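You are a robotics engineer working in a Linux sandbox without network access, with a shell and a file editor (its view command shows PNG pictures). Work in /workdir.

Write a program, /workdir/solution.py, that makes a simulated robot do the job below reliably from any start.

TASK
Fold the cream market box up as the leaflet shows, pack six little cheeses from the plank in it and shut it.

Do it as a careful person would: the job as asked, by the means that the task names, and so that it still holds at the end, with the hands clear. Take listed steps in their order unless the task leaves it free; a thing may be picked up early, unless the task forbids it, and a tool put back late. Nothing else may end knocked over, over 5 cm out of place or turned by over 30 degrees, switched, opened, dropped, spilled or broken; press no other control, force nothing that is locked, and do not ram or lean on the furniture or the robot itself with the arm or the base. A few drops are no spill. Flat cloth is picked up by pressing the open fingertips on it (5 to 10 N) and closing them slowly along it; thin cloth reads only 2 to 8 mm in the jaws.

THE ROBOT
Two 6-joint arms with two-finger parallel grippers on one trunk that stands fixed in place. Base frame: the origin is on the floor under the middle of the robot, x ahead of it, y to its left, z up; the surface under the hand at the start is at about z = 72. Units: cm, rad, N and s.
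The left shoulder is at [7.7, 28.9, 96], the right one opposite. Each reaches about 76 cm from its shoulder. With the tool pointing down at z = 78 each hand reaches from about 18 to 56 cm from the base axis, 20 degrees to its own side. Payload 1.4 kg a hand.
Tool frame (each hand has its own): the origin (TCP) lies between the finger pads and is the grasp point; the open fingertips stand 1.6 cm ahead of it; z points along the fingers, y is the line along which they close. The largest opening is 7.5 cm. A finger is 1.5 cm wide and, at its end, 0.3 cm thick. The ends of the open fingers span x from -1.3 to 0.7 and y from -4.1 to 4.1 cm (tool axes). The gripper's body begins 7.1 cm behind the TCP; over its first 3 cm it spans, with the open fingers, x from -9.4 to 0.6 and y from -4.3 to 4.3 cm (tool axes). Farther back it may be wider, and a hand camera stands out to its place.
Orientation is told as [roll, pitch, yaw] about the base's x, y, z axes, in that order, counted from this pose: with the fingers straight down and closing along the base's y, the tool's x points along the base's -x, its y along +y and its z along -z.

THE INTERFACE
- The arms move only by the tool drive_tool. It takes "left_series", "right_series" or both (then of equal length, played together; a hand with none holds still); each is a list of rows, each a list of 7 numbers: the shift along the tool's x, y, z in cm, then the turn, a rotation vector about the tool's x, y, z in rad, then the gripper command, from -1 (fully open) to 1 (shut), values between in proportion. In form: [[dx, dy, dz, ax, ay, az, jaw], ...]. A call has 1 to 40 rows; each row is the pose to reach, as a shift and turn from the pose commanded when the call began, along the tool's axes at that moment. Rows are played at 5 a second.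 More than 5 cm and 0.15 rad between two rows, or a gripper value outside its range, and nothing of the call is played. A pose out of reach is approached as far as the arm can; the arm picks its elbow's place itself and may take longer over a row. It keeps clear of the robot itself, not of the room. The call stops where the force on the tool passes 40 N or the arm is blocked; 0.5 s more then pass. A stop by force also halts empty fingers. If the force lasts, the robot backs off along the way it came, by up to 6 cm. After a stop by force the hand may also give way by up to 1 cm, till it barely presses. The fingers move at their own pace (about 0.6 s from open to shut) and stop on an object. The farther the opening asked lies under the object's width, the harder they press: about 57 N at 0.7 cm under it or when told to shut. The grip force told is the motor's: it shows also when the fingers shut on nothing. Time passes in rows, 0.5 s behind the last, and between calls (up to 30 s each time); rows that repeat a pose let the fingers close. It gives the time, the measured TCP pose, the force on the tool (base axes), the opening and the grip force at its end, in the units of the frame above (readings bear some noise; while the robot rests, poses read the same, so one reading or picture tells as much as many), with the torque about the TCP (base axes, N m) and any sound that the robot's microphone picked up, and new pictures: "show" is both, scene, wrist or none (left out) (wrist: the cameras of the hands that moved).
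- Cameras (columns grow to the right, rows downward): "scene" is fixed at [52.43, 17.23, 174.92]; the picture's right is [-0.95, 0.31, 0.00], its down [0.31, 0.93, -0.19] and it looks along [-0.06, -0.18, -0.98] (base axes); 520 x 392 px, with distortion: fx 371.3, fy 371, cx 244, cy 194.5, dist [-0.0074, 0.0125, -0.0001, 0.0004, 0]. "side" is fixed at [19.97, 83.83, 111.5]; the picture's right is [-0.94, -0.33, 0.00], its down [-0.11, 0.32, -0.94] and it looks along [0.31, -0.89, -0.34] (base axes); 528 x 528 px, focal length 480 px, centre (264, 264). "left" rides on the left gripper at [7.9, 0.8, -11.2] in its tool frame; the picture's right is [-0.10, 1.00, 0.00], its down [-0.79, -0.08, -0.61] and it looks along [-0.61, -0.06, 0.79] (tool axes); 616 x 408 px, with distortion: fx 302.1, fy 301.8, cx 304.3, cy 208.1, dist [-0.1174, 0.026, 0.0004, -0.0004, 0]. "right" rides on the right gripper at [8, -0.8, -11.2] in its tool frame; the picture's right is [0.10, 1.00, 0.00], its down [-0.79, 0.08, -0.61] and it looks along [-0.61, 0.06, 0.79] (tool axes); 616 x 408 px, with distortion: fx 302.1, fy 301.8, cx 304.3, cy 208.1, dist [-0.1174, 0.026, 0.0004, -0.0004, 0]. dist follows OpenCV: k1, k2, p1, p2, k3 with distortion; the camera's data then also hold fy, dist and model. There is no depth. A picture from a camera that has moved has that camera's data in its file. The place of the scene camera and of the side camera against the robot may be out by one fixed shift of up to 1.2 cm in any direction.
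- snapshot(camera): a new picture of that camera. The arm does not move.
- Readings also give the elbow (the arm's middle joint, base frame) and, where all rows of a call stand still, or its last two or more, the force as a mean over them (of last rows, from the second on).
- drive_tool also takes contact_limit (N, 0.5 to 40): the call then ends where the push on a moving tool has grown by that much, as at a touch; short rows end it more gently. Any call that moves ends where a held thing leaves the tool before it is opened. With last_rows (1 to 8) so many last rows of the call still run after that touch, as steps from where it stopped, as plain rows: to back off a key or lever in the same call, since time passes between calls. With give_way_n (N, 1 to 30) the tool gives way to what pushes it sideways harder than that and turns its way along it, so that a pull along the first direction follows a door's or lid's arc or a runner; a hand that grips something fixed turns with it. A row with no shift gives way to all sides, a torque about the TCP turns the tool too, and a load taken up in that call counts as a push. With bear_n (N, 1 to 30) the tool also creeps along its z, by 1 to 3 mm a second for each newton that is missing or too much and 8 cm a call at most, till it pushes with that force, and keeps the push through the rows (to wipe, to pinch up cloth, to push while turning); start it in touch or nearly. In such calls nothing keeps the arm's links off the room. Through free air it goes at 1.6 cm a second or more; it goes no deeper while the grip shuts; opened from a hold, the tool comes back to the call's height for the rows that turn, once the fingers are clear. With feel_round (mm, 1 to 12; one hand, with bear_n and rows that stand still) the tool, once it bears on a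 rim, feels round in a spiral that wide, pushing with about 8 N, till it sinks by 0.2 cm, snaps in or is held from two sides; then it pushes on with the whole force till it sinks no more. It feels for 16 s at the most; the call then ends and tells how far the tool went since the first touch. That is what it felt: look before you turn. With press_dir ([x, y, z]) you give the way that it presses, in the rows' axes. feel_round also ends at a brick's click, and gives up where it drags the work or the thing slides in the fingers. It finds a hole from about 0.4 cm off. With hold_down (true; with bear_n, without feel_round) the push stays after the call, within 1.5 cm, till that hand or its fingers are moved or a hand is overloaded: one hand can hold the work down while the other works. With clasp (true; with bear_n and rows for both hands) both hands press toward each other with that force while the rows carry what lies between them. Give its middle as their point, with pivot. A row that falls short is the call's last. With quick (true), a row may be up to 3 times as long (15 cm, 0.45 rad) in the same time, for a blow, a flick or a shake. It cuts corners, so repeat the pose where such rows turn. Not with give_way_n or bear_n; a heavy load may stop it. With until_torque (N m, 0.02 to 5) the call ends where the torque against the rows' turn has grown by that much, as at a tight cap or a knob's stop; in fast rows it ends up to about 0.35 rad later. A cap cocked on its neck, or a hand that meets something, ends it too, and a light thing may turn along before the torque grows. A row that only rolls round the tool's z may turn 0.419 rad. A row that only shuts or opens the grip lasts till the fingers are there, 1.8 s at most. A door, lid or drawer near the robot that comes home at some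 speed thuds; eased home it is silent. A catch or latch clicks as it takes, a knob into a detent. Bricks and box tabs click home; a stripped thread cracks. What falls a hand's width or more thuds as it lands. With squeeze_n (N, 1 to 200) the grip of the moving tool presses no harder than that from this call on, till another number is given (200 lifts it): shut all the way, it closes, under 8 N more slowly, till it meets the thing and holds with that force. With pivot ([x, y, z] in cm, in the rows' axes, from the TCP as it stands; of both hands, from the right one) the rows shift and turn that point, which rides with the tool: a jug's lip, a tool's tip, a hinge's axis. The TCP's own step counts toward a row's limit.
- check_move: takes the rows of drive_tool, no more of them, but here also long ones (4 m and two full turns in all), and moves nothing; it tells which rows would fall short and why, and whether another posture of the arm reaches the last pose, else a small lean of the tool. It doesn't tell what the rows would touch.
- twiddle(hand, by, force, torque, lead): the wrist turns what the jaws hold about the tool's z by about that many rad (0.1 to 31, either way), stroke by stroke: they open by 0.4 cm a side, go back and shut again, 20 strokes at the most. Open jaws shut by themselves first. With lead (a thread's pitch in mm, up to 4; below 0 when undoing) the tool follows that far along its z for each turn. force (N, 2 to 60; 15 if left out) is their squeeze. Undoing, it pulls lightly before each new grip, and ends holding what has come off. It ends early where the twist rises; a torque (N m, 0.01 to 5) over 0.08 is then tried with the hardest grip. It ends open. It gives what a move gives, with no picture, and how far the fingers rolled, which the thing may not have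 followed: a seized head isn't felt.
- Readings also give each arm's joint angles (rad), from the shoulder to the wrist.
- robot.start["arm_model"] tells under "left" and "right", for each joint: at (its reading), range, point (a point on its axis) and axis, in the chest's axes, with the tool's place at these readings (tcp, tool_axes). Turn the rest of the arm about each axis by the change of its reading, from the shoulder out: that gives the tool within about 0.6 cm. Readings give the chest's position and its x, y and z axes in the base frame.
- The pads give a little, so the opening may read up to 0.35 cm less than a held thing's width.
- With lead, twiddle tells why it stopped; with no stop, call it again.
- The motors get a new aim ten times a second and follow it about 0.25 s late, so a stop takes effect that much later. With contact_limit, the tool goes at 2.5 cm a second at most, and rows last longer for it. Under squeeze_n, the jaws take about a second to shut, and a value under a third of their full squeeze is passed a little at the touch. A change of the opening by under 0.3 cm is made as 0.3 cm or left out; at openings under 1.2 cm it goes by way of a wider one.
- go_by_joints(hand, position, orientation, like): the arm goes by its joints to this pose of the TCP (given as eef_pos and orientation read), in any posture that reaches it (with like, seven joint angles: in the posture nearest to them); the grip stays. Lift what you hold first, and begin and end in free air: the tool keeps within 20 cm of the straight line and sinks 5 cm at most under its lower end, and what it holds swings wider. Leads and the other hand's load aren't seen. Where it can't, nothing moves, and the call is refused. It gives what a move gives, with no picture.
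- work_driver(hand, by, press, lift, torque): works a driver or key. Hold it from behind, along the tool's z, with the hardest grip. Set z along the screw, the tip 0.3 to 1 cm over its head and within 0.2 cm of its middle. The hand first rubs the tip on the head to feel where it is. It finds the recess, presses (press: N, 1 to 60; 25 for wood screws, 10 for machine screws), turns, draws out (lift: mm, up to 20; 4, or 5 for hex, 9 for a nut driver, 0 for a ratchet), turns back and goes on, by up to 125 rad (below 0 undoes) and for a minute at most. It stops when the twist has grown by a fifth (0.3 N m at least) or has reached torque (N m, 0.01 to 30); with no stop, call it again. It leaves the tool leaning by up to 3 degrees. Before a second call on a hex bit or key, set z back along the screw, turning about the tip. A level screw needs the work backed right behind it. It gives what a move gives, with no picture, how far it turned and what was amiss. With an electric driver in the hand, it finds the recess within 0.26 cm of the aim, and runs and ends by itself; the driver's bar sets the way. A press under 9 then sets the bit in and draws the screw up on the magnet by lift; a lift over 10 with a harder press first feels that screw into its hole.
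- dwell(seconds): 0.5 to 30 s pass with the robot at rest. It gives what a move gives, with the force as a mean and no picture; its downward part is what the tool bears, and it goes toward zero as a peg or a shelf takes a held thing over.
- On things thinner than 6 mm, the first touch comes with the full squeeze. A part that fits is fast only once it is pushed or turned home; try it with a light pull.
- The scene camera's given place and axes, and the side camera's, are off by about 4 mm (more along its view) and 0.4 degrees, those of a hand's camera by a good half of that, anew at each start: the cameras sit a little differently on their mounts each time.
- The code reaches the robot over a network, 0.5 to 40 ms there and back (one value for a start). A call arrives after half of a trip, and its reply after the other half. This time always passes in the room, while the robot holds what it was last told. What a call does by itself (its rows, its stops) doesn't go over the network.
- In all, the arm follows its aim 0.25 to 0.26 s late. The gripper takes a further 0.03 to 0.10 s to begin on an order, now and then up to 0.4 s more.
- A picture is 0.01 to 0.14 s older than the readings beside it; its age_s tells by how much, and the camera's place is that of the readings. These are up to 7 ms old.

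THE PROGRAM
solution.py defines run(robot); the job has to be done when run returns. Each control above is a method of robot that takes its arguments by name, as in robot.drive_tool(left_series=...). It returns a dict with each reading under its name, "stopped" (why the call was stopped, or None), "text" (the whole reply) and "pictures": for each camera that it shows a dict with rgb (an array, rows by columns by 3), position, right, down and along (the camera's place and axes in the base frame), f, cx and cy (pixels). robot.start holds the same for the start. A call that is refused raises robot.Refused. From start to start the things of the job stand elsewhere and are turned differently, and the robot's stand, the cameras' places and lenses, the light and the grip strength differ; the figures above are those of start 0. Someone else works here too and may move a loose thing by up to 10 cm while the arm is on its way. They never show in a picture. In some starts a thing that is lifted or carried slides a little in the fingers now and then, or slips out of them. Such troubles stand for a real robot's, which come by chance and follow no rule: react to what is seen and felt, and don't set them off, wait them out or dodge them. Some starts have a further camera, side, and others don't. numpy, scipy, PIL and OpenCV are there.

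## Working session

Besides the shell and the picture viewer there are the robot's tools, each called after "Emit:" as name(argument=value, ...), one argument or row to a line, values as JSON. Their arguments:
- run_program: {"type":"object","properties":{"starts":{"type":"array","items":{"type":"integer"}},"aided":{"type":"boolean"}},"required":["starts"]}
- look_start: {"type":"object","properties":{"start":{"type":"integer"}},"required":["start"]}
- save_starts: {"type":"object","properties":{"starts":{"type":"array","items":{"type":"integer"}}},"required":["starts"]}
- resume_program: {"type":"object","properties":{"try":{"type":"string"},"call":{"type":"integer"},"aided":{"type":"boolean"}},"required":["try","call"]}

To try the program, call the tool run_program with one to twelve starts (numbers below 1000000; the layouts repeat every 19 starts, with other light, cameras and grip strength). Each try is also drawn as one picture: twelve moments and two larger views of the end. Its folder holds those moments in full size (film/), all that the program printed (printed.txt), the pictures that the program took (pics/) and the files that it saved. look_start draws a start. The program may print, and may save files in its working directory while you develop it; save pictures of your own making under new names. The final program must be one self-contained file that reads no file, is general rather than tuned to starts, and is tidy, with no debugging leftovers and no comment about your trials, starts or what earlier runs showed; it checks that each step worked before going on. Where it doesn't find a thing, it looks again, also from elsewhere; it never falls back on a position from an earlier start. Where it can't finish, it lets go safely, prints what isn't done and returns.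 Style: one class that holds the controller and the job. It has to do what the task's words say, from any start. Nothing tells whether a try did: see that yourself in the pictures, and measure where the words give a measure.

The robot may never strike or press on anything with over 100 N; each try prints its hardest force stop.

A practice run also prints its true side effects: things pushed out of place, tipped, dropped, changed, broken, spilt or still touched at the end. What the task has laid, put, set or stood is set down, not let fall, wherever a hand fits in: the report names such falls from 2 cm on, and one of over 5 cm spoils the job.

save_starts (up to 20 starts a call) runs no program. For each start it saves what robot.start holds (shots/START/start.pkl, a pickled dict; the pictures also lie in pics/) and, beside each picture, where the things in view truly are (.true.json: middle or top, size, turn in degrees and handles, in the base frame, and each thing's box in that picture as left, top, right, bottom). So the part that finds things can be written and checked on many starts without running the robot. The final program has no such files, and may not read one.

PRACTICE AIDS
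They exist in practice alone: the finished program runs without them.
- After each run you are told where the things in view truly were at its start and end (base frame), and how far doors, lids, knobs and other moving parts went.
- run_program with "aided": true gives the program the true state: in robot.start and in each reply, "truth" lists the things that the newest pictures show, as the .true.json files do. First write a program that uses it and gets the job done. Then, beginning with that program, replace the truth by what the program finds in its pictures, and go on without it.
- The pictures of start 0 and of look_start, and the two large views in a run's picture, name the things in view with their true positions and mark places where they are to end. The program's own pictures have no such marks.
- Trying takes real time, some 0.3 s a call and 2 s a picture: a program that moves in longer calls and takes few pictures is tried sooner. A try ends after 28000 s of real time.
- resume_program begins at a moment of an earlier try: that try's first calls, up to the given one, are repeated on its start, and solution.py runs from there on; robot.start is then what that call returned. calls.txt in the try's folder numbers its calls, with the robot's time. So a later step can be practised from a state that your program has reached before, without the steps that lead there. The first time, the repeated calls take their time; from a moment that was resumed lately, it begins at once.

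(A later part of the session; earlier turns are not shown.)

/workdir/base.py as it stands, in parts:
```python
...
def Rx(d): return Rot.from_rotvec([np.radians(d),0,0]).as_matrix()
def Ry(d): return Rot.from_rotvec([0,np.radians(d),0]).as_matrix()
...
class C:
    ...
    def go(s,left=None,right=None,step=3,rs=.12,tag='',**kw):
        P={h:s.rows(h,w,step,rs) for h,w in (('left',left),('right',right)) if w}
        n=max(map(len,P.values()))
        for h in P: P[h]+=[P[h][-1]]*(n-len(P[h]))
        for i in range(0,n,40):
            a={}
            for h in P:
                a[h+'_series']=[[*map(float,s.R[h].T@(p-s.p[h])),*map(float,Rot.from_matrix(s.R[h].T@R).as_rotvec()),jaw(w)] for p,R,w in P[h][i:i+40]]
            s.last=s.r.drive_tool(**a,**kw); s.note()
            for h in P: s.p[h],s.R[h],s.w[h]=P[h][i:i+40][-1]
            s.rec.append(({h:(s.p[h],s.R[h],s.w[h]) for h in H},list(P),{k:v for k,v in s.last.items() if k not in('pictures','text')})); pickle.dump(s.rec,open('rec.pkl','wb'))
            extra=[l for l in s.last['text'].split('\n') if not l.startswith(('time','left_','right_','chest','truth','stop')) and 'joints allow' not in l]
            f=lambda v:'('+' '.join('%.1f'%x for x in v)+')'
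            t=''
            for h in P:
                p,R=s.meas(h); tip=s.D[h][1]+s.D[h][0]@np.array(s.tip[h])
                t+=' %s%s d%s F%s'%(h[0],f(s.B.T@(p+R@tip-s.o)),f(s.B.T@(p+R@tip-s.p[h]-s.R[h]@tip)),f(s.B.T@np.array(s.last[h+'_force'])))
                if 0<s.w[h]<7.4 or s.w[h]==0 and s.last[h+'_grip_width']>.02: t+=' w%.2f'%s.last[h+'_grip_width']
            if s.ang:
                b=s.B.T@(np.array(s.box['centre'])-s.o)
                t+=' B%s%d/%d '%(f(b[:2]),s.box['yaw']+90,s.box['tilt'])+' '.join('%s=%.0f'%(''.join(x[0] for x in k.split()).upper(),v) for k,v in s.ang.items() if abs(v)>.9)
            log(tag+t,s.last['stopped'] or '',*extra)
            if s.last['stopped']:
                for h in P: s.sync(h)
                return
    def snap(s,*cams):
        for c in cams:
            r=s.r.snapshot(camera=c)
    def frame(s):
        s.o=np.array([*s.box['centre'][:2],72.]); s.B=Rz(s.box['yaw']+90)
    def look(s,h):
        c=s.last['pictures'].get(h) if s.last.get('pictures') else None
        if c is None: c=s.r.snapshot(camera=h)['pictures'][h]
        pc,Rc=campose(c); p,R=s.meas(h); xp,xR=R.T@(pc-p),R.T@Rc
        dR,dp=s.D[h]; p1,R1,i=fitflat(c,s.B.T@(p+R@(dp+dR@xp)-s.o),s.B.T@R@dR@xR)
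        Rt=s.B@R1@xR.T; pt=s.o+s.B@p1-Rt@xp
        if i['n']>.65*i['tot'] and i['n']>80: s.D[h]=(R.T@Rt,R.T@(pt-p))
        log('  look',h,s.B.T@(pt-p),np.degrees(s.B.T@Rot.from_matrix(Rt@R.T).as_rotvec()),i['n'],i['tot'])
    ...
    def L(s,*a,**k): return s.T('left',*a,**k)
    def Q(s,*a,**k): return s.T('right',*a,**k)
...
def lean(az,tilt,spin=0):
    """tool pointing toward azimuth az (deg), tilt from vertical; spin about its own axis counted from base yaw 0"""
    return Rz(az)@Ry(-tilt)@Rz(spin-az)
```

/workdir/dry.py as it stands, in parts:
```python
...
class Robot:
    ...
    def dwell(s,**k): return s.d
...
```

```bash
cd /workdir && cat mk.sh && cat dry.py && sed -n '/^def run/,$p' solution.py && nproc && free -g
```

```text
#!/bin/bash
cat /workdir/vis.py /workdir/base.py - > /workdir/solution.py
"""dry run of solution.py on ideal arms: catches crashes and rows out of reach"""
import sys,pickle,json,runpy,os,numpy as np
sys.path.insert(0,'/workdir')
from kin import *
n=int(sys.argv[1]) if len(sys.argv)>1 else 0
class Robot:
    class Refused(Exception): pass
    def __init__(s):
        s.start=pickle.load(open(f'/workdir/shots/{n}/start.pkl','rb')); s.start['truth']=json.load(open(f'/workdir/shots/{n}/pics/000_scene.true.json'))['things']
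        s.d=dict(s.start); s.P={h:(np.array(s.d[h+'_eef_pos']),rpy(*s.d[h+'_orientation'])) for h in ARM}; s.q={h:ARM[h].at for h in ARM}; s.k=0
    def pics(s):
        out={}
        for h,c in s.start['pictures'].items():
            c=dict(c); c['rgb']=c['rgb']*0
            if h in ARM:
                p0,R0_=np.array(s.start[h+'_eef_pos']),rpy(*s.start[h+'_orientation']); p,R=s.P[h]; Q=R@R0_.T
                c['position']=p+Q@(c['position']-p0)
                for k in('right','down','along'): c[k]=Q@c[k]
            out[h]=c
        return out
    def drive_tool(s,**k):
        s.k+=1; s.d=dict(s.d)
        for h in ARM:
            rows=k.get(h+'_series')
            if not rows: continue
            assert len(rows)<=40; p0,Q=s.P[h]; bad=0
            for r in rows:
                p,R=p0+Q@r[:3],Q@Rot.from_rotvec(r[3:6]).as_matrix(); s.q[h],e=ARM[h].ik(p,R,s.q[h]); bad=max(bad,e)
            if bad>.1: print('call',s.k,h,'short by %.1f'%bad,p.round(1),s.q[h].round(2))
            s.P[h]=(p,R); s.d[h+'_eef_pos']=list(p); s.d[h+'_orientation']=list(Rot.from_matrix(R@R0).as_euler('xyz')); s.d[h+'_grip_width']=(1-rows[-1][6])*3.75
            s.d[h+'_joint angles']=list(np.insert(s.q[h],2,0))
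        s.d['pictures']=s.pics(); s.d['text']=''; return s.d
    def dwell(s,**k): return s.d
    def snapshot(s,camera): return {'pictures':s.pics(),'text':''}
os.makedirs('/workdir/tmp/dry',exist_ok=True); os.chdir('/workdir/tmp/dry')
import warnings; warnings.simplefilter('ignore')
runpy.run_path('/workdir/solution.py')['run'](Robot()); print('dry ok')
def run(robot):
    c=C(robot); c.frame(); L,Q=c.L,c.Q
    c.tip['left']=(0,3.75,1.6)
    RL=Rz(90)@Rx(-10); RR=lean(50,38,50)
    c.go(left=[L((-14,12,8),RL,7.5)]); c.look('left')
    c.go(right=[Q((4,5,8),RR,0)]); c.look('right')
    c.go(right=[Q((4,5,1),RR,0)]); c.look('right')
    c.go(right=[Q((4,5,.3),RR,0,(0,0,-3)),Q((4,5,.3),RR,0,(-2,0,-22))],step=.5)
    c.go(left=[L((-14,11.6,1),RL,7.5)]); c.look('left')
    c.go(left=[L((-13.8,11.6,-.4),RL,7.5),L((-11.8,11.6,-.3),RL,7.5)],step=.5,show='wrist')
    c.go(left=[L((-12.75,11.6,-.1),RL,7.5,(8,0,-3))],step=.5,show='wrist')
    for a in (5,10,20,30,40,50,60,70,80,90):
        t=np.radians(a); N,f=8,min(2,a*.08)
        c.go(left=[L((-6.8-5.95*np.cos(t),11.6,5.95*np.sin(t)),RL,7.5,(N*np.cos(t)+f*np.sin(t),0,-N*np.sin(t)+f*np.cos(t)))],step=.3,show='wrist')
        if a>=20 and c.ang.get('left front ear',0)<a-20: break
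    c.go(left=[L((-14,11.6,8),RL,7.5)],step=1,show='both')
2
               total        used        free      shared  buff/cache   available
Mem:               3           0           3           0           0           3
Swap:              0           0           0
```

View /workdir/start0/pics/000_scene.png

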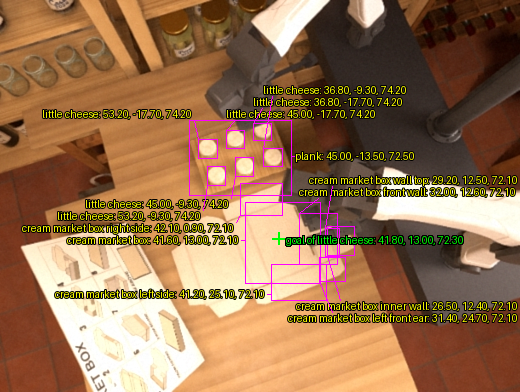

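View /workdir/start0/pics/000_side.png

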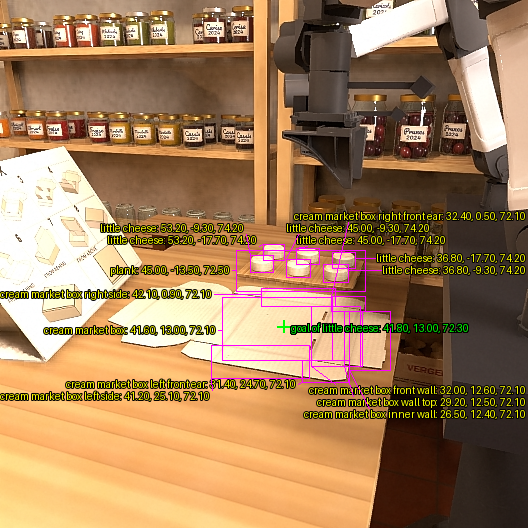

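Emit:
run_program(
  starts=[0],
  aided=true,
)

```text
start 0: the program ran to its end; ended at 30 s after 16 calls; force stops 0; side effects: cheese box is still touched; picture: runs/015_start0/film.png
truly, at the start (base frame, cm): cream market box middle [41.6, 13.0, 72.1], turned -88.0 degrees; little cheese middle [45.0, -17.7, 74.2], turned 120.0 degrees; cream market box inside top [41.8, 13.0, 72.3], turned -88.0 degrees; little cheese middle [36.8, -17.7, 74.2], turned -5.0 degrees; little cheese middle [36.8, -9.3, 74.2], turned -59.0 degrees; little cheese middle [53.2, -17.7, 74.2], turned 66.0 degrees; little cheese middle [45.0, -9.3, 74.2], turned -162.0 degrees; little cheese middle [53.2, -9.3, 74.2], turned -56.0 degrees; plank middle [45.0, -13.5, 72.5], turned -90.0 degrees; cream market box front wall middle [32.0, 12.6, 72.1], turned to -0.0 degrees (shut 90.0, open 0.0); cream market box wall top middle [29.2, 12.5, 72.1], turned to 0.0 degrees (shut 90.0, open 0.0); cream market box inner wall middle [26.5, 12.4, 72.1], turned to 0.0 degrees (shut 90.0, open 0.0); cream market box right front ear middle [32.4, 0.5, 72.1], turned to -0.0 degrees (shut 90.0, open 0.0); cream market box right side middle [42.1, 0.9, 72.1], turned to 0.0 degrees (shut 90.0, open 0.0); cream market box left front ear middle [31.4, 24.7, 72.1], turned to -0.0 degrees (shut 90.0, open 0.0); cream market box left side middle [41.2, 25.1, 72.1], turned to -0.0 degrees (shut 90.0, open 0.0)
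truly, at the end (base frame, cm): cream market box middle [42.3, 13.5, 72.1], turned -90.0 degrees; little cheese middle [45.0, -17.7, 74.2], turned 120.0 degrees; cream market box inside top [42.5, 13.5, 72.3], turned -90.0 degrees; little cheese middle [36.8, -17.7, 74.2], turned -5.0 degrees; little cheese middle [36.8, -9.3, 74.2], turned -59.0 degrees; little cheese middle [53.2, -17.7, 74.2], turned 66.0 degrees; little cheese middle [45.0, -9.3, 74.2], turned -162.0 degrees; little cheese middle [53.2, -9.3, 74.2], turned -56.0 degrees; cream market box back wall middle [51.9, 13.5, 72.1], turned to -0.0 degrees (shut 90.0, open 0.0); cream market box left side middle [42.3, 25.6, 72.2], turned to 0.0 degrees (shut 90.0, open 0.0); cream market box left front ear middle [32.5, 25.6, 72.2], turned to -0.0 degrees (shut 90.0, open 0.0); cream market box left back ear middle [51.8, 25.6, 72.2], turned to 0.0 degrees (shut 90.0, open 0.0); cream market box front wall middle [32.7, 13.5, 72.1], turned to -0.0 degrees (shut 90.0, open 0.0); cream market box wall top middle [29.9, 13.5, 72.2], turned to 0.0 degrees (shut 90.0, open 0.0); cream market box lid middle [61.0, 13.5, 72.1], turned to 0.0 degrees (shut 90.0, open 0.0); cream market box inner wall middle [27.1, 13.5, 72.2], turned to 0.0 degrees (shut 90.0, open 0.0)
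truly, parts that move: cream market box front wall turns from 90 (shut) to 0 (open) degrees: -0 at the start, -0 to -0 on the way, -0 at the end; cream market box wall top turns from 90 (shut) to 0 (open) degrees: 0 at the start, 0 to 0 on the way, 0 at the end; cream market box inner wall turns from 90 (shut) to 0 (open) degrees: 0 at the start, 0 to 0 on the way, 0 at the end; cream market box right front ear turns from 90 (shut) to 0 (open) degrees: -0 at the start, -0 to -0 on the way, -0 at the end; cream market box right side turns from 90 (shut) to 0 (open) degrees: 0 at the start, 0 to 0 on the way, 0 at the end; cream market box left front ear turns from 90 (shut) to 0 (open) degrees: -0 at the start, -0 to -0 on the way, -0 at the end; cream market box left side turns from 90 (shut) to 0 (open) degrees: -0 at the start, -0 to -0 on the way, 0 at the end; cream market box left back ear turns from 90 (shut) to 0 (open) degrees: 0 at the start, 0 to 0 on the way, 0 at the end
```

```bash
cd /workdir && cat runs/015_start0/log.txt; ls runs/015_start0/pics | tail -8
```

```text
 l(-14.0 11.9 8.1) d(-0.0 -0.1 0.1) F(1.9 0.2 0.4) B(0.0 0.0)2/0  
  look left [ 0.13  0.02 -0.22] [-1.28 -0.57 -2.11] 169 178
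 r(4.1 5.0 8.3) d(0.1 -0.0 0.3) F(-3.7 -4.4 0.6) B(0.0 0.0)2/0  
  look right [-0.41  0.38  0.01] [-0.55 -0.48  1.54] 20 43
 r(4.3 5.2 1.8) d(0.3 0.2 0.8) F(0.4 0.5 0.6) B(0.0 0.0)2/0  
  look right [ 0.77 -1.31 -0.79] [-5.46 -0.69  0.45] 122 140
 r(5.1 4.4 1.2) d(12.0 10.3 13.8) F(-1.1 -1.8 1.3) B(0.0 0.4)2/0  stopped in row 40 (right hand): the arm was blocked (hand on something outside); the commanded pose is now the measured one
 l(-14.0 11.3 1.1) d(0.0 -0.3 0.1) F(-0.3 -0.6 0.5) B(0.0 0.4)2/0  
  look left [ 0.14 -0.29 -0.17] [-1.56 -0.64 -1.68] 136 151
 l(-12.4 11.4 -0.3) d(-0.6 -0.2 0.0) F(-1.6 1.4 0.4) B(0.1 0.4)2/0  
 l(-6.2 11.2 1.4) d(-0.6 -0.2 -0.2) F(-1.6 0.4 0.7) B(0.7 0.5)0/0  
 l(-5.5 11.1 2.4) d(-0.3 -0.1 -0.2) F(-0.3 0.1 -2.1) B(0.7 0.5)0/0  
 l(-5.5 11.2 3.0) d(-0.3 -0.1 -0.2) F(1.1 0.3 -1.6) B(0.7 0.5)0/0  
 l(-5.4 11.2 3.9) d(-0.3 -0.1 -0.2) F(0.5 -0.7 0.0) B(0.7 0.5)0/0  
 l(-5.4 11.2 4.6) d(-0.3 -0.2 -0.2) F(0.4 -0.6 0.2) B(0.7 0.5)0/0  
 l(-13.9 11.7 8.0) d(0.1 0.1 -0.0) F(-1.4 -1.0 0.1) B(0.7 0.5)0/0  
017_left.json
017_left.png
018_left.json
018_left.png
019_left.json
019_left.png
019_scene.json
019_scene.png
```

```bash
cd /workdir && cat runs/*/log.txt runs/*/printed.txt 2>/dev/null | grep -o -i -E "(row|rows|stopped|out of reach)[^()]*(\([a-z ]*\))?.*" | sed -E 's/[0-9]+(\.[0-9]+)?/N/g' | sort | uniq -c | sort -rn | head -12 | cut -c1-420; python3 -c "import mujoco" ; pip list 2>/dev/null | head -30; which gcc g++ cc
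```

```text
      1 stopped in row N (right hand): the arm was blocked (hand on something outside); the commanded pose is now the measured one
      1 stopped in row N (left hand): the force on the tool passed its limit at N N (the readings are from after the stop); the commanded pose is now the measured one stops so far: N, the hardest at N N stopped in row N (left hand): the force on the tool passed its limit at N N (the readings are from after the stop); the commanded pose is now the measured one
      1 out of reach, approached as far as the arm can: row N (row N: the arm can't take that pose from this posture; short by N cm and N rad)which: no gcc in (/usr/local/sbin:/usr/local/bin:/usr/sbin:/usr/bin:/sbin:/bin)
which: no g++ in (/usr/local/sbin:/usr/local/bin:/usr/sbin:/usr/bin:/sbin:/bin)
which: no cc in (/usr/local/sbin:/usr/local/bin:/usr/sbin:/usr/bin:/sbin:/bin)
```

```bash
cd /workdir && sed -i "s/            if s.last\['stopped'\]:/            if 'out of reach' in s.last['text']: log('  REACH')\n            if s.last['stopped']:/" base.py && ./mk.sh <<'EOF'
def run(robot):
    c=C(robot); c.frame(); L,Q=c.L,c.Q
    RL=lean(-90,15,-90); RR=lean(60,25,90)
    c.go(left=[L((3,10.6,8),RL,0)],right=[Q((3,-15.8,8),RR,0)],show='wrist'); c.look('left'); c.look('right')
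    c.go(left=[L((3,10.6,1.2),RL,0)],right=[Q((3,-15.8,1.5),RR,0)],show='wrist'); c.look('left'); c.look('right')
    c.go(left=[L((3,10.6,.5),RL,0,(0,0,-3)),L((3,10.6,.5),RL,0,(0,-2,-14))],step=.7)
    c.go(right=[Q((3,-15.8,-.3),RR,0),Q((3,-14.2,-.1),RR,0)],step=.5,show='wrist')
    c.go(right=[Q((3,-15.1,.3),RR,0,(0,5,-1.5))],step=.5,show='wrist')
    def at(a,N=5):
        t=np.radians(a); r=24.7
        return Q((3,9.65-r*np.cos(t),.3+r*np.sin(t)),RR,0,(0,N*np.cos(t),-N*np.sin(t)))
    for a in (5,10,20,30,40,50):
        c.go(right=[at(a-2.5),at(a)],step=.7,show='both')
        if a>=10 and c.box['tilt']<a-8: break
    t=np.radians(a)
    c.go(right=[Q((3,9.65-28*np.cos(t),28*np.sin(t)),RR,0)],step=1,show='both'); c.snap('side')
    c.go(left=[L((3,10.6,.5),RL,0,(0,0,-3)),L((3,14,8),RL,0)],step=1,show='both'); c.snap('side')
    c.go(left=[L((3,14,9),RL,0)],step=1,show='both')
EOF
python3 dry.py 0
```

```text
dry ok
```

Emit:
run_program(
  starts=[0],
  aided=true,
)

```text
start 0: the program ran to its end; ended at 19 s after 12 calls; force stops 0; side effects: none; picture: runs/016_start0/film.png
truly, at the start (base frame, cm): cream market box middle [41.6, 13.0, 72.1], turned -88.0 degrees; little cheese middle [45.0, -17.7, 74.2], turned 120.0 degrees; cream market box inside top [41.8, 13.0, 72.3], turned -88.0 degrees; little cheese middle [36.8, -17.7, 74.2], turned -5.0 degrees; little cheese middle [36.8, -9.3, 74.2], turned -59.0 degrees; little cheese middle [53.2, -17.7, 74.2], turned 66.0 degrees; little cheese middle [45.0, -9.3, 74.2], turned -162.0 degrees; little cheese middle [53.2, -9.3, 74.2], turned -56.0 degrees; plank middle [45.0, -13.5, 72.5], turned -90.0 degrees; cream market box front wall middle [32.0, 12.6, 72.1],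 turned to -0.0 degrees (shut 90.0, open 0.0); cream market box wall top middle [29.2, 12.5, 72.1], turned to 0.0 degrees (shut 90.0, open 0.0); cream market box inner wall middle [26.5, 12.4, 72.1], turned to 0.0 degrees (shut 90.0, open 0.0); cream market box right front ear middle [32.4, 0.5, 72.1], turned to -0.0 degrees (shut 90.0, open 0.0); cream market box right side middle [42.1, 0.9, 72.1], turned to 0.0 degrees (shut 90.0, open 0.0); cream market box left front ear middle [31.4, 24.7, 72.1], turned to -0.0 degrees (shut 90.0, open 0.0); cream market box left side middle [41.2, 25.1, 72.1], turned to -0.0 degrees (shut 90.0, open 0.0)
truly, at the end (base frame, cm): cream market box middle [41.6, 13.0, 72.2], turned -88.0 degrees; little cheese middle [45.0, -17.7, 74.2], turned 120.0 degrees; cream market box inside top [41.8, 13.0, 72.3], turned -88.0 degrees; little cheese middle [36.8, -17.7, 74.2], turned -5.0 degrees; little cheese middle [36.8, -9.3, 74.2], turned -59.0 degrees; little cheese middle [53.2, -17.7, 74.2], turned 66.0 degrees; little cheese middle [45.0, -9.3, 74.2], turned -162.0 degrees; little cheese middle [53.2, -9.3, 74.2], turned -56.0 degrees; cream market box right side middle [42.1, 0.9, 72.2], turned to -0.0 degrees (shut 90.0, open 0.0); plank middle [45.0, -13.5, 72.5], turned -90.0 degrees; cream market box right back ear middle [51.7, 1.3, 72.2], turned to 0.0 degrees (shut 90.0, open 0.0); cream market box left side middle [41.2, 25.1, 72.2], turned to -0.0 degrees (shut 90.0, open 0.0); cream market box left back ear middle [50.7, 25.5, 72.2], turned to 0.0 degrees (shut 90.0, open 0.0); cream market box right front ear middle [32.4, 0.5, 72.2], turned to 0.0 degrees (shut 90.0, open 0.0); cream market box left front ear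 middle [31.4, 24.7, 72.2], turned to 0.0 degrees (shut 90.0, open 0.0); cream market box right lid wing middle [61.1, 2.7, 72.2], turned to -0.0 degrees (shut 90.0, open 0.0)
truly, parts that move: cream market box front wall turns from 90 (shut) to 0 (open) degrees: -0 at the start, -0 to -0 on the way, -0 at the end; cream market box wall top turns from 90 (shut) to 0 (open) degrees: 0 at the start, 0 to 0 on the way, 0 at the end; cream market box inner wall turns from 90 (shut) to 0 (open) degrees: 0 at the start, 0 to 0 on the way, 0 at the end; cream market box right front ear turns from 90 (shut) to 0 (open) degrees: -0 at the start, -0 to -0 on the way, 0 at the end; cream market box right side turns from 90 (shut) to 0 (open) degrees: 0 at the start, 0 to 0 on the way, -0 at the end; cream market box left front ear turns from 90 (shut) to 0 (open) degrees: -0 at the start, -0 to -0 on the way, 0 at the end; cream market box left side turns from 90 (shut) to 0 (open) degrees: -0 at the start, -0 to -0 on the way, -0 at the end; cream market box left back ear turns from 90 (shut) to 0 (open) degrees: 0 at the start, 0 to 0 on the way, 0 at the end
```

```bash
cd /workdir && cat runs/016_start0/log.txt; ls runs/016_start0/pics | grep png | tr '\n' ' '; cat tile.py
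```

```text
 l(2.7 10.7 8.2) d(-0.3 0.1 0.2) F(0.6 0.5 -0.1) r(3.0 -16.0 8.1) d(0.0 -0.2 0.1) F(-1.5 -1.2 0.5) B(0.0 0.0)2/0  
  look left [ 0.19 -0.7  -0.18] [-0.59 -0.84 -1.77] 361 382
  look right [ 0.54 -0.91 -0.14] [-4.66  0.48  1.49] 355 366
 l(3.1 10.4 1.5) d(0.1 -0.2 0.3) F(-0.3 0.5 0.5) r(3.3 -15.8 1.8) d(0.3 0.0 0.3) F(-0.0 -0.4 0.3) B(0.0 0.0)2/0  
  look left [ 0.24 -0.66 -0.17] [-0.78 -0.88 -1.73] 311 343
  look right [ 0.62 -0.97 -0.16] [-4.64  0.31  1.48] 319 362
 l(2.4 10.4 0.0) d(2.4 0.0 2.3) F(-0.7 0.6 11.2) B(0.0 0.0)2/0  
 r(3.2 -15.6 0.5) d(0.2 -1.4 0.6) F(-3.3 -4.7 4.4) B(0.0 0.0)2/0  
 r(3.0 -14.1 0.8) d(0.2 -1.9 -0.2) F(0.7 -2.4 1.9) B(0.0 0.0)2/0  
 r(3.3 -12.4 3.1) d(0.1 -0.5 -0.5) F(-0.0 -0.1 -0.7) B(0.0 0.0)2/0  
 r(3.0 -12.1 5.0) d(-0.0 -0.4 -0.5) F(-0.3 -0.1 -0.5) B(0.0 0.0)2/0  
 r(2.7 -17.7 4.6) d(-0.3 0.3 -0.2) F(1.6 0.6 1.2) B(0.0 0.0)2/0  
 l(2.8 14.0 7.6) d(-0.2 0.0 -0.4) F(1.6 -0.6 -0.3) B(0.0 0.0)2/0  
 l(2.8 14.1 8.6) d(-0.2 0.1 -0.4) F(-0.8 0.0 -0.1) B(0.0 0.0)2/0  
000_left.png 000_right.png 000_scene.png 000_side.png 001_left.png 001_right.png 002_left.png 002_right.png 005_right.png 006_right.png 007_right.png 007_scene.png 008_right.png 008_scene.png 009_right.png 009_scene.png 010_side.png 011_left.png 011_scene.png 012_side.png 013_left.png 013_scene.png import sys
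from PIL import Image, ImageDraw
# tile.py out cols scale rot files...
out,cols,sc,rot=sys.argv[1],int(sys.argv[2]),float(sys.argv[3]),int(sys.argv[4])
fs=sys.argv[5:]
ims=[Image.open(f).convert('RGB') for f in fs]
ims=[i.rotate(rot,expand=True).resize((int(i.width*sc),int(i.height*sc)),Image.LANCZOS) for i in ims]
w=max(i.width for i in ims);h=max(i.height for i in ims)
W=Image.new('RGB',(w*cols,h*((len(ims)+cols-1)//cols)))
for k,i in enumerate(ims):
    ImageDraw.Draw(i).text((3,3),fs[k].split('/')[-1],fill=(0,255,0))
    W.paste(i,((k%cols)*w,(k//cols)*h))
W.save(out)
```

```bash
cd /workdir && python3 tile.py tmp/t.png 2 1 180 runs/016_start0/pics/000_right.png runs/016_start0/pics/005_right.png && python3 - <<'EOF'
from PIL import Image
a=Image.open('/workdir/runs/016_start0/pics/010_side.png').crop((100,130,420,400)).resize((800,675),Image.LANCZOS)
a.save('/workdir/tmp/s.png')
EOF
```

```text
(no output)
```

View /workdir/tmp/t.png

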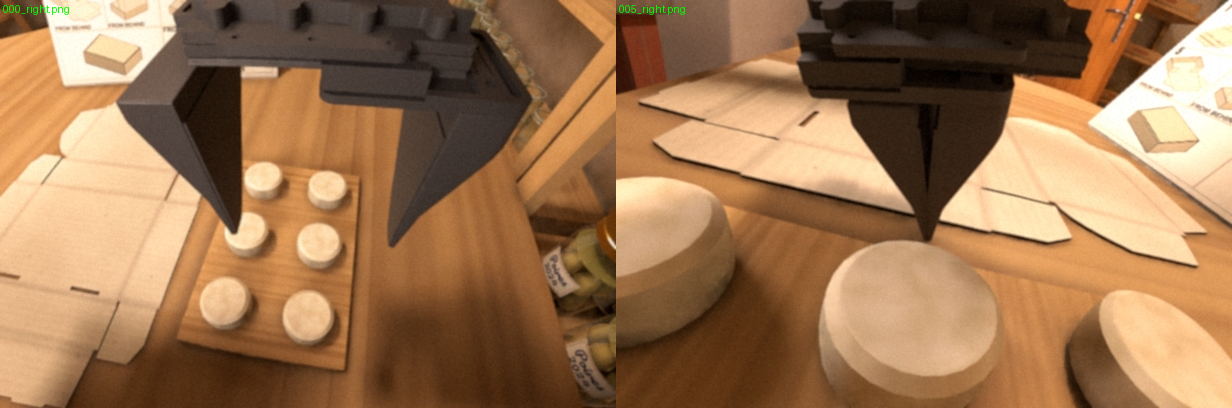

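View /workdir/tmp/s.png

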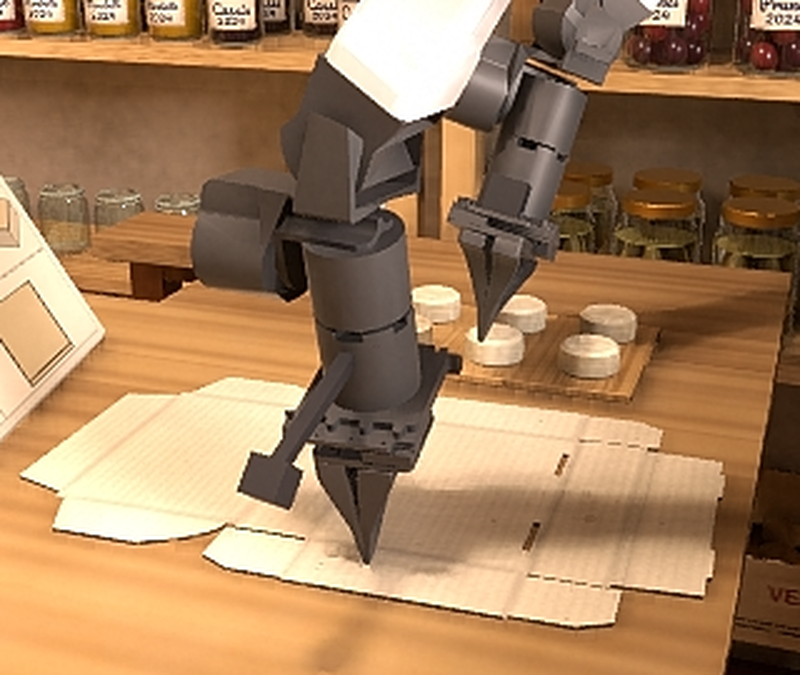

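```bash
cd /workdir && ./mk.sh <<'EOF'
def run(robot):
    c=C(robot); c.frame(); L,Q=c.L,c.Q
    RL=lean(-90,15,-90); RR=Rx(15)@Ry(-15); c.tip['right']=(.7,-3.75,1.6)
    c.go(left=[L((3,10.6,8),RL,0)],right=[Q((3,-15.8,8),RR,7.5)],show='wrist'); c.look('left'); c.look('right')
    c.go(left=[L((3,10.6,1.2),RL,0)],right=[Q((3,-15.5,1.5),RR,7.5)],show='wrist'); c.look('left'); c.look('right')
    c.go(left=[L((3,10.6,.5),RL,0,(0,0,-3)),L((3,10.6,.5),RL,0,(0,-2,-14))],step=.7)
    c.go(right=[Q((3,-15.5,-.5),RR,7.5),Q((3,-13.2,-.3),RR,7.5)],step=.5,show='wrist')
    c.go(right=[Q((3,-14.5,0),RR,7.5,(0,6,-1.5))],step=.5,show='wrist')
    def at(a,N=6):
        t=np.radians(a); r=24.2
        return Q((3,9.65-r*np.cos(t),r*np.sin(t)),RR,7.5,(0,N*np.cos(t),-N*np.sin(t)))
    for a in (5,10,20,30,40,50):
        c.go(right=[at(a-2.5),at(a)],step=.7,show='both')
        if a>=10 and c.box['tilt']<a-8: break
    t=np.radians(a)
    c.go(right=[Q((3,9.65-28*np.cos(t),28*np.sin(t)),RR,7.5)],step=1,show='both'); c.snap('side')
    c.go(left=[L((3,10.6,.5),RL,0,(0,0,-3)),L((3,14,8),RL,0)],step=1,show='both'); c.snap('side')
    c.go(left=[L((3,14,9),RL,0)],step=1,show='both')
EOF
python3 dry.py 0
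```

```text
dry ok
```

Emit:
run_program(
  starts=[0],
  aided=true,
)

```text
start 0: the program ran to its end; ended at 23 s after 14 calls; force stops 0; side effects: none; picture: runs/017_start0/film.png
truly, at the start (base frame, cm): cream market box middle [41.6, 13.0, 72.1], turned -88.0 degrees; little cheese middle [45.0, -17.7, 74.2], turned 120.0 degrees; cream market box inside top [41.8, 13.0, 72.3], turned -88.0 degrees; little cheese middle [36.8, -17.7, 74.2], turned -5.0 degrees; little cheese middle [36.8, -9.3, 74.2], turned -59.0 degrees; little cheese middle [53.2, -17.7, 74.2], turned 66.0 degrees; little cheese middle [45.0, -9.3, 74.2], turned -162.0 degrees; little cheese middle [53.2, -9.3, 74.2], turned -56.0 degrees; plank middle [45.0, -13.5, 72.5], turned -90.0 degrees; cream market box front wall middle [32.0, 12.6, 72.1], turned to -0.0 degrees (shut 90.0, open 0.0); cream market box wall top middle [29.2, 12.5, 72.1], turned to 0.0 degrees (shut 90.0, open 0.0); cream market box inner wall middle [26.5, 12.4, 72.1], turned to 0.0 degrees (shut 90.0, open 0.0); cream market box right front ear middle [32.4, 0.5, 72.1], turned to -0.0 degrees (shut 90.0, open 0.0); cream market box right side middle [42.1, 0.9, 72.1], turned to 0.0 degrees (shut 90.0, open 0.0); cream market box left front ear middle [31.4, 24.7, 72.1], turned to -0.0 degrees (shut 90.0, open 0.0); cream market box left side middle [41.2, 25.1, 72.1], turned to -0.0 degrees (shut 90.0, open 0.0)
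truly, at the end (base frame, cm): cream market box middle [41.6, 13.0, 72.2], turned -88.0 degrees; little cheese middle [45.0, -17.7, 74.2], turned 120.0 degrees; cream market box inside top [41.8, 13.0, 72.3], turned -88.0 degrees; little cheese middle [36.8, -17.7, 74.2], turned -5.0 degrees; little cheese middle [36.8, -9.3, 74.2], turned -59.0 degrees; little cheese middle [53.2, -17.7, 74.2], turned 66.0 degrees; little cheese middle [45.0, -9.3, 74.2], turned -162.0 degrees; little cheese middle [53.2, -9.3, 74.2], turned -56.0 degrees; cream market box left side middle [41.2, 25.1, 72.3], turned to 4.3 degrees (shut 90.0, open 0.0); cream market box left back ear middle [50.7, 25.4, 72.3], turned to 0.2 degrees (shut 90.0, open 0.0); cream market box right side middle [42.0, 0.9, 72.2], turned to 0.4 degrees (shut 90.0, open 0.0); cream market box left front ear middle [31.4, 24.7, 72.3], turned to 0.0 degrees (shut 90.0, open 0.0); cream market box right back ear middle [51.6, 1.2, 72.2], turned to -0.0 degrees (shut 90.0, open 0.0); cream market box back wall middle [51.2, 13.3, 72.2], turned to 0.0 degrees (shut 90.0, open 0.0); cream market box left lid wing middle [60.2, 24.7, 72.2], turned to 1.3 degrees (shut 90.0, open 0.0); cream market box right front ear middle [32.3, 0.5, 72.2], turned to -0.0 degrees (shut 90.0, open 0.0)
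truly, parts that move: cream market box front wall turns from 90 (shut) to 0 (open) degrees: -0 at the start, -0 to -0 on the way, 0 at the end; cream market box wall top turns from 90 (shut) to 0 (open) degrees: 0 at the start, 0 to 0 on the way, 0 at the end; cream market box inner wall turns from 90 (shut) to 0 (open) degrees: 0 at the start, 0 to 0 on the way, 0 at the end; cream market box right front ear turns from 90 (shut) to 0 (open) degrees: -0 at the start, -0 to -0 on the way, -0 at the end; cream market box right side turns from 90 (shut) to 0 (open) degrees: 0 at the start, 0 to 4.3 on the way, 0.4 at the end; cream market box left front ear turns from 90 (shut) to 0 (open) degrees: -0 at the start, -0 to -0 on the way, 0 at the end; cream market box left side turns from 90 (shut) to 0 (open) degrees: -0 at the start, -0 to 16.1 on the way, 4.3 at the end; cream market box right back ear turns from 90 (shut) to 0 (open) degrees: 0 at the start, -0.1 to 0 on the way, -0 at the end
```

```bash
cd /workdir && cat runs/$(ls runs | tail -1)/log.txt
```

```text
 l(2.8 10.7 8.2) d(-0.2 0.1 0.2) F(1.1 0.3 0.6) r(3.0 -15.8 8.3) d(-0.0 0.0 0.3) F(-0.8 -1.0 0.4) B(0.0 0.0)2/0  
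  look left [ 0.17 -0.71 -0.16] [-0.56 -0.78 -1.69] 365 386
  look right [ 0.54 -0.96 -0.43] [-4.32  0.82  1.81] 206 213
 l(3.1 10.4 1.6) d(0.1 -0.2 0.4) F(0.0 0.4 0.1) r(3.3 -15.6 1.8) d(0.3 -0.1 0.3) F(-2.5 -1.8 -0.1) B(0.0 0.0)2/0  
  look left [ 0.22 -0.69 -0.19] [-0.7  -0.88 -1.77] 311 342
  look right [ 0.61 -1.01 -0.42] [-4.4   0.6   1.64] 192 206
 l(2.3 10.4 0.0) d(2.3 -0.0 2.3) F(-0.5 0.1 11.3) B(0.0 0.0)2/0  
 r(3.1 -14.2 0.3) d(0.1 -1.0 0.6) F(-1.7 -2.5 0.3) B(0.0 0.0)2/0  
 r(3.2 -14.1 0.4) d(0.2 -3.2 -0.4) F(-0.8 -5.2 1.1) B(0.0 0.0)2/0  
 r(3.2 -14.1 1.7) d(-0.0 -3.4 -1.6) F(0.5 -3.2 -1.4) B(0.0 0.0)2/3 LS=3 
 r(3.2 -13.9 3.7) d(0.1 -3.3 -1.4) F(0.6 -3.8 -0.7) B(0.0 0.1)2/7 LS=7 RS=2 BW=2 
 r(3.1 -13.0 7.7) d(0.4 -3.2 -1.0) F(-1.4 -5.4 0.5) B(0.0 0.4)2/16 LS=16 RS=4 BW=4 
 r(2.1 -9.7 11.4) d(-0.3 -1.1 -0.4) F(-2.1 -1.3 -0.2) B(0.0 0.0)2/2 LS=2 LLW=1 
 r(2.9 -14.3 13.5) d(-0.1 0.3 -0.5) F(1.3 1.2 -0.4) B(0.0 0.0)2/2 LS=2 LLW=1 
 l(2.8 14.0 7.6) d(-0.2 0.0 -0.4) F(-0.8 -0.4 -0.9) B(0.0 0.0)2/0 LS=4 LLW=1 
 l(2.9 14.0 8.6) d(-0.1 0.0 -0.4) F(1.3 -0.4 -1.1) B(0.0 0.0)2/0 LS=4 LLW=1 
```

```bash
cd /workdir && ./mk.sh <<'EOF'
def run(robot):
    c=C(robot); c.frame(); L,Q=c.L,c.Q
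    RL=lean(-90,15,-90); RR=Rx(12)@Ry(-15); c.tip['right']=(.7,-3.75,1.6)
    c.go(left=[L((3,10.6,8),RL,0)],right=[Q((3,-15.8,8),RR,7.5)],show='wrist'); c.look('left'); c.look('right')
    c.go(left=[L((3,10.6,1.2),RL,0),L((3,10.6,.5),RL,0,(0,0,-3)),L((3,10.6,.5),RL,0,(0,-3,-14))],right=[Q((3,-15.5,1.5),RR,7.5)],step=1.5)
    def at(a,N=8):
        t=np.radians(a); r=24.2
        return Q((3,9.65-r*np.cos(t),r*np.sin(t)),RR,7.5,(0,N*np.cos(t),-N*np.sin(t)))
    c.go(right=[Q((3,-15.5,-.9),RR,7.5),Q((3,-13.2,-.7),RR,7.5),Q((3,-14.5,0),RR,7.5,(0,8,-3))],step=.7)
    c.go(right=[at(a) for a in range(3,49,3)],step=1.6); c.snap('side')
    t=np.radians(48)
    c.go(right=[Q((3,9.65-28*np.cos(t),28*np.sin(t)),RR,7.5)],step=2); c.snap('side')
    a=c.box['tilt']
    if a<8: return
    c.tip['right']=(0,0,1.6)
    def pin(a,b,s,w,dz=0):
        t=np.radians(a); tb=np.radians(a-b)
        return Q((0,9.65-19.3*np.cos(t)-s*np.cos(np.radians(a+b)),dz+.15+19.3*np.sin(t)+s*np.sin(np.radians(a+b))),Rx(90-a-b)@Ry(-20),w)
    c.go(right=[pin(a,0,9,5)],step=2)
    c.go(right=[pin(a,0,1.8,5)],step=1,show='both'); c.snap('side')
    c.go(right=[pin(a,0,1.8,0)]*5,squeeze_n=30)
    c.go(left=[L((3,10.6,.5),RL,0,(0,0,-3)),L((3,18,10),RL,0)],step=1.5)
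    c.go(right=[pin(a*(1-k/10),6*k,1.8,0,-.05*k) for k in range(1,11)],step=1)
    for b in (60,80,100,115):
        c.go(right=[pin(0,b,1.8,0,-.7)]*2,step=1,tag='fold %d'%b); c.snap('side')
        c.go(right=[pin(0,b,1.8,6,.2)]*3,step=1,tag='open')
        c.r.dwell(seconds=5)
        c.go(right=[pin(0,b-12,1.8,6,.2)],step=1,tag='wait')
        c.go(right=[pin(0,b-12,1.8,0,0)]*5,step=1)
EOF
python3 dry.py 0
```

```text
call 5 right short by 0.8 [45.1  7.3 95.3] [0.71 1.04 0.39 1.36 1.58 0.71]
dry ok
```

```bash
cd /workdir && sed -i 's/range(3,49,3)/range(3,43,3)/; s/t=np.radians(48)/t=np.radians(42)/' solution.py && python3 dry.py 0
```

```text
dry ok
```

Emit:
run_program(
  starts=[0],
  aided=true,
)

```text
start 0: the program ran to its end; ended at 14 s after 7 calls; force stops 0; side effects: cheese box left side is still touched; picture: runs/018_start0/film.png
truly, at the start (base frame, cm): cream market box middle [41.6, 13.0, 72.1], turned -88.0 degrees; little cheese middle [45.0, -17.7, 74.2], turned 120.0 degrees; cream market box inside top [41.8, 13.0, 72.3], turned -88.0 degrees; little cheese middle [36.8, -17.7, 74.2], turned -5.0 degrees; little cheese middle [36.8, -9.3, 74.2], turned -59.0 degrees; little cheese middle [53.2, -17.7, 74.2], turned 66.0 degrees; little cheese middle [45.0, -9.3, 74.2], turned -162.0 degrees; little cheese middle [53.2, -9.3, 74.2], turned -56.0 degrees; plank middle [45.0, -13.5, 72.5], turned -90.0 degrees; cream market box front wall middle [32.0, 12.6, 72.1], turned to -0.0 degrees (shut 90.0, open 0.0); cream market box wall top middle [29.2, 12.5, 72.1], turned to 0.0 degrees (shut 90.0, open 0.0); cream market box inner wall middle [26.5, 12.4, 72.1], turned to 0.0 degrees (shut 90.0, open 0.0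); cream market box right front ear middle [32.4, 0.5, 72.1], turned to -0.0 degrees (shut 90.0, open 0.0); cream market box right side middle [42.1, 0.9, 72.1], turned to 0.0 degrees (shut 90.0, open 0.0); cream market box left front ear middle [31.4, 24.7, 72.1], turned to -0.0 degrees (shut 90.0, open 0.0); cream market box left side middle [41.2, 25.1, 72.1], turned to -0.0 degrees (shut 90.0, open 0.0)
truly, at the end (base frame, cm): cream market box middle [41.6, 12.9, 72.6], turned -88.0 degrees; little cheese middle [45.0, -17.7, 74.2], turned 120.0 degrees; cream market box inside top [41.8, 13.0, 72.8], turned -88.0 degrees; little cheese middle [36.8, -17.7, 74.2], turned -5.0 degrees; little cheese middle [36.8, -9.3, 74.2], turned -59.0 degrees; little cheese middle [53.2, -17.7, 74.2], turned 66.0 degrees; little cheese middle [45.0, -9.3, 74.2], turned -162.0 degrees; little cheese middle [53.2, -9.3, 74.2], turned -56.0 degrees; cream market box left side middle [41.1, 25.0, 72.1], turned to 2.8 degrees (shut 90.0, open 0.0); cream market box left back ear middle [50.7, 25.4, 72.2], turned to 0.3 degrees (shut 90.0, open 0.0); cream market box left front ear middle [31.4, 24.7, 72.2], turned to 0.0 degrees (shut 90.0, open 0.0); cream market box back wall middle [51.2, 13.3, 72.6], turned to 0.2 degrees (shut 90.0, open 0.0); cream market box front wall middle [32.0, 12.6, 72.6], turned to 0.2 degrees (shut 90.0, open 0.0); cream market box left lid wing middle [60.2, 24.7, 72.2], turned to 1.3 degrees (shut 90.0, open 0.0); cream market box wall top middle [29.2, 12.5, 72.6], turned to -0.0 degrees (shut 90.0, open 0.0); cream market box right side middle [42.0, 0.9, 73.2], turned to 0.2 degrees (shut 90.0, open 0.0)
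truly, parts that move: cream market box front wall turns from 90 (shut) to 0 (open) degrees: -0 at the start, -0 to 0.2 on the way, 0.2 at the end; cream market box wall top turns from 90 (shut) to 0 (open) degrees: 0 at the start, 0 to 0 on the way, -0 at the end; cream market box inner wall turns from 90 (shut) to 0 (open) degrees: 0 at the start, 0 to 0 on the way, 0 at the end; cream market box right front ear turns from 90 (shut) to 0 (open) degrees: -0 at the start, -0 to -0 on the way, 0 at the end; cream market box right side turns from 90 (shut) to 0 (open) degrees: 0 at the start, 0 to 6.4 on the way, 0.2 at the end; cream market box left front ear turns from 90 (shut) to 0 (open) degrees: -0 at the start, -0 to -0 on the way, 0 at the end; cream market box left side turns from 90 (shut) to 0 (open) degrees: -0 at the start, -0 to 35.6 on the way, 2.8 at the end; cream market box right back ear turns from 90 (shut) to 0 (open) degrees: 0 at the start, 0 to 0 on the way, 0 at the end
```

```bash
cd /workdir && cat runs/$(ls runs | tail -1)/log.txt
```

```text
 l(2.7 10.7 8.2) d(-0.3 0.1 0.2) F(-0.6 0.5 0.3) r(2.9 -15.7 8.3) d(-0.1 0.1 0.3) F(-0.8 -1.0 0.4) B(0.0 0.0)2/0  
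  look left [ 0.18 -0.71 -0.16] [-0.61 -0.82 -1.67] 359 381
  look right [ 0.54 -0.97 -0.38] [-4.3   0.89  1.88] 203 210
 l(2.1 10.4 0.0) d(2.0 0.4 2.2) F(-2.1 1.8 12.4) r(3.2 -15.6 1.7) d(0.2 -0.1 0.2) F(-0.0 -0.2 -0.8) B(0.0 0.0)2/0  
 r(3.3 -13.9 0.3) d(0.5 -4.2 -0.4) F(-0.6 -6.3 2.3) B(0.0 0.0)2/0  
 r(3.0 -9.0 15.1) d(1.0 -3.7 0.3) F(-2.3 -8.2 0.7) B(-0.0 1.9)2/36 LS=36 RS=6 BW=10 
 r(3.0 -11.2 18.5) d(-0.0 0.0 -0.3) F(0.4 1.0 0.5) B(-0.0 -0.1)2/3 LS=3 LLW=1 
```

```bash
cd /workdir && python3 - <<'EOF'
from PIL import Image
a=Image.open('/workdir/shots/0/pics/000_side.png').crop((260,110,400,200)).resize((840,540),Image.BICUBIC)
b=Image.open('/workdir/runs/018_start0/pics/005_side.png').crop((150,120,400,390)).resize((500,540),Image.BICUBIC)
W=Image.new('RGB',(1340,540));W.paste(a,(0,0));W.paste(b,(840,0));W.save('/workdir/tmp/s.png')
EOF
```

```text
Traceback (most recent call last):
  File "<stdin>", line 3, in <module>
FileNotFoundError: [Errno 2] No such file or directory: '/workdir/runs/018_start0/pics/005_side.png'
```

View /workdir/tmp/s.png

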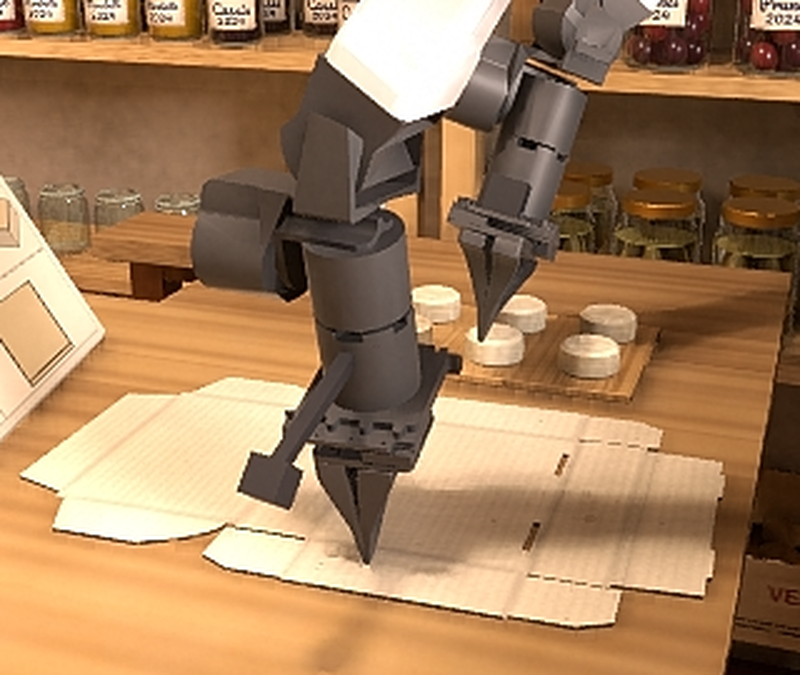

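```bash
cd /workdir && ls runs/018_start0/pics/*side.png && python3 - <<'EOF'
from PIL import Image
import glob
a=Image.open('/workdir/shots/0/pics/000_side.png').crop((270,120,380,200)).resize((660,480),Image.BICUBIC)
b=Image.open(sorted(glob.glob('/workdir/runs/018_start0/pics/*side.png'))[1]).crop((110,150,410,390)).resize((600,480),Image.BICUBIC)
W=Image.new('RGB',(1260,480));W.paste(a,(0,0));W.paste(b,(660,0));W.save('/workdir/tmp/s.png')
EOF
```

```text
runs/018_start0/pics/000_side.png
runs/018_start0/pics/007_side.png
runs/018_start0/pics/009_side.png
```

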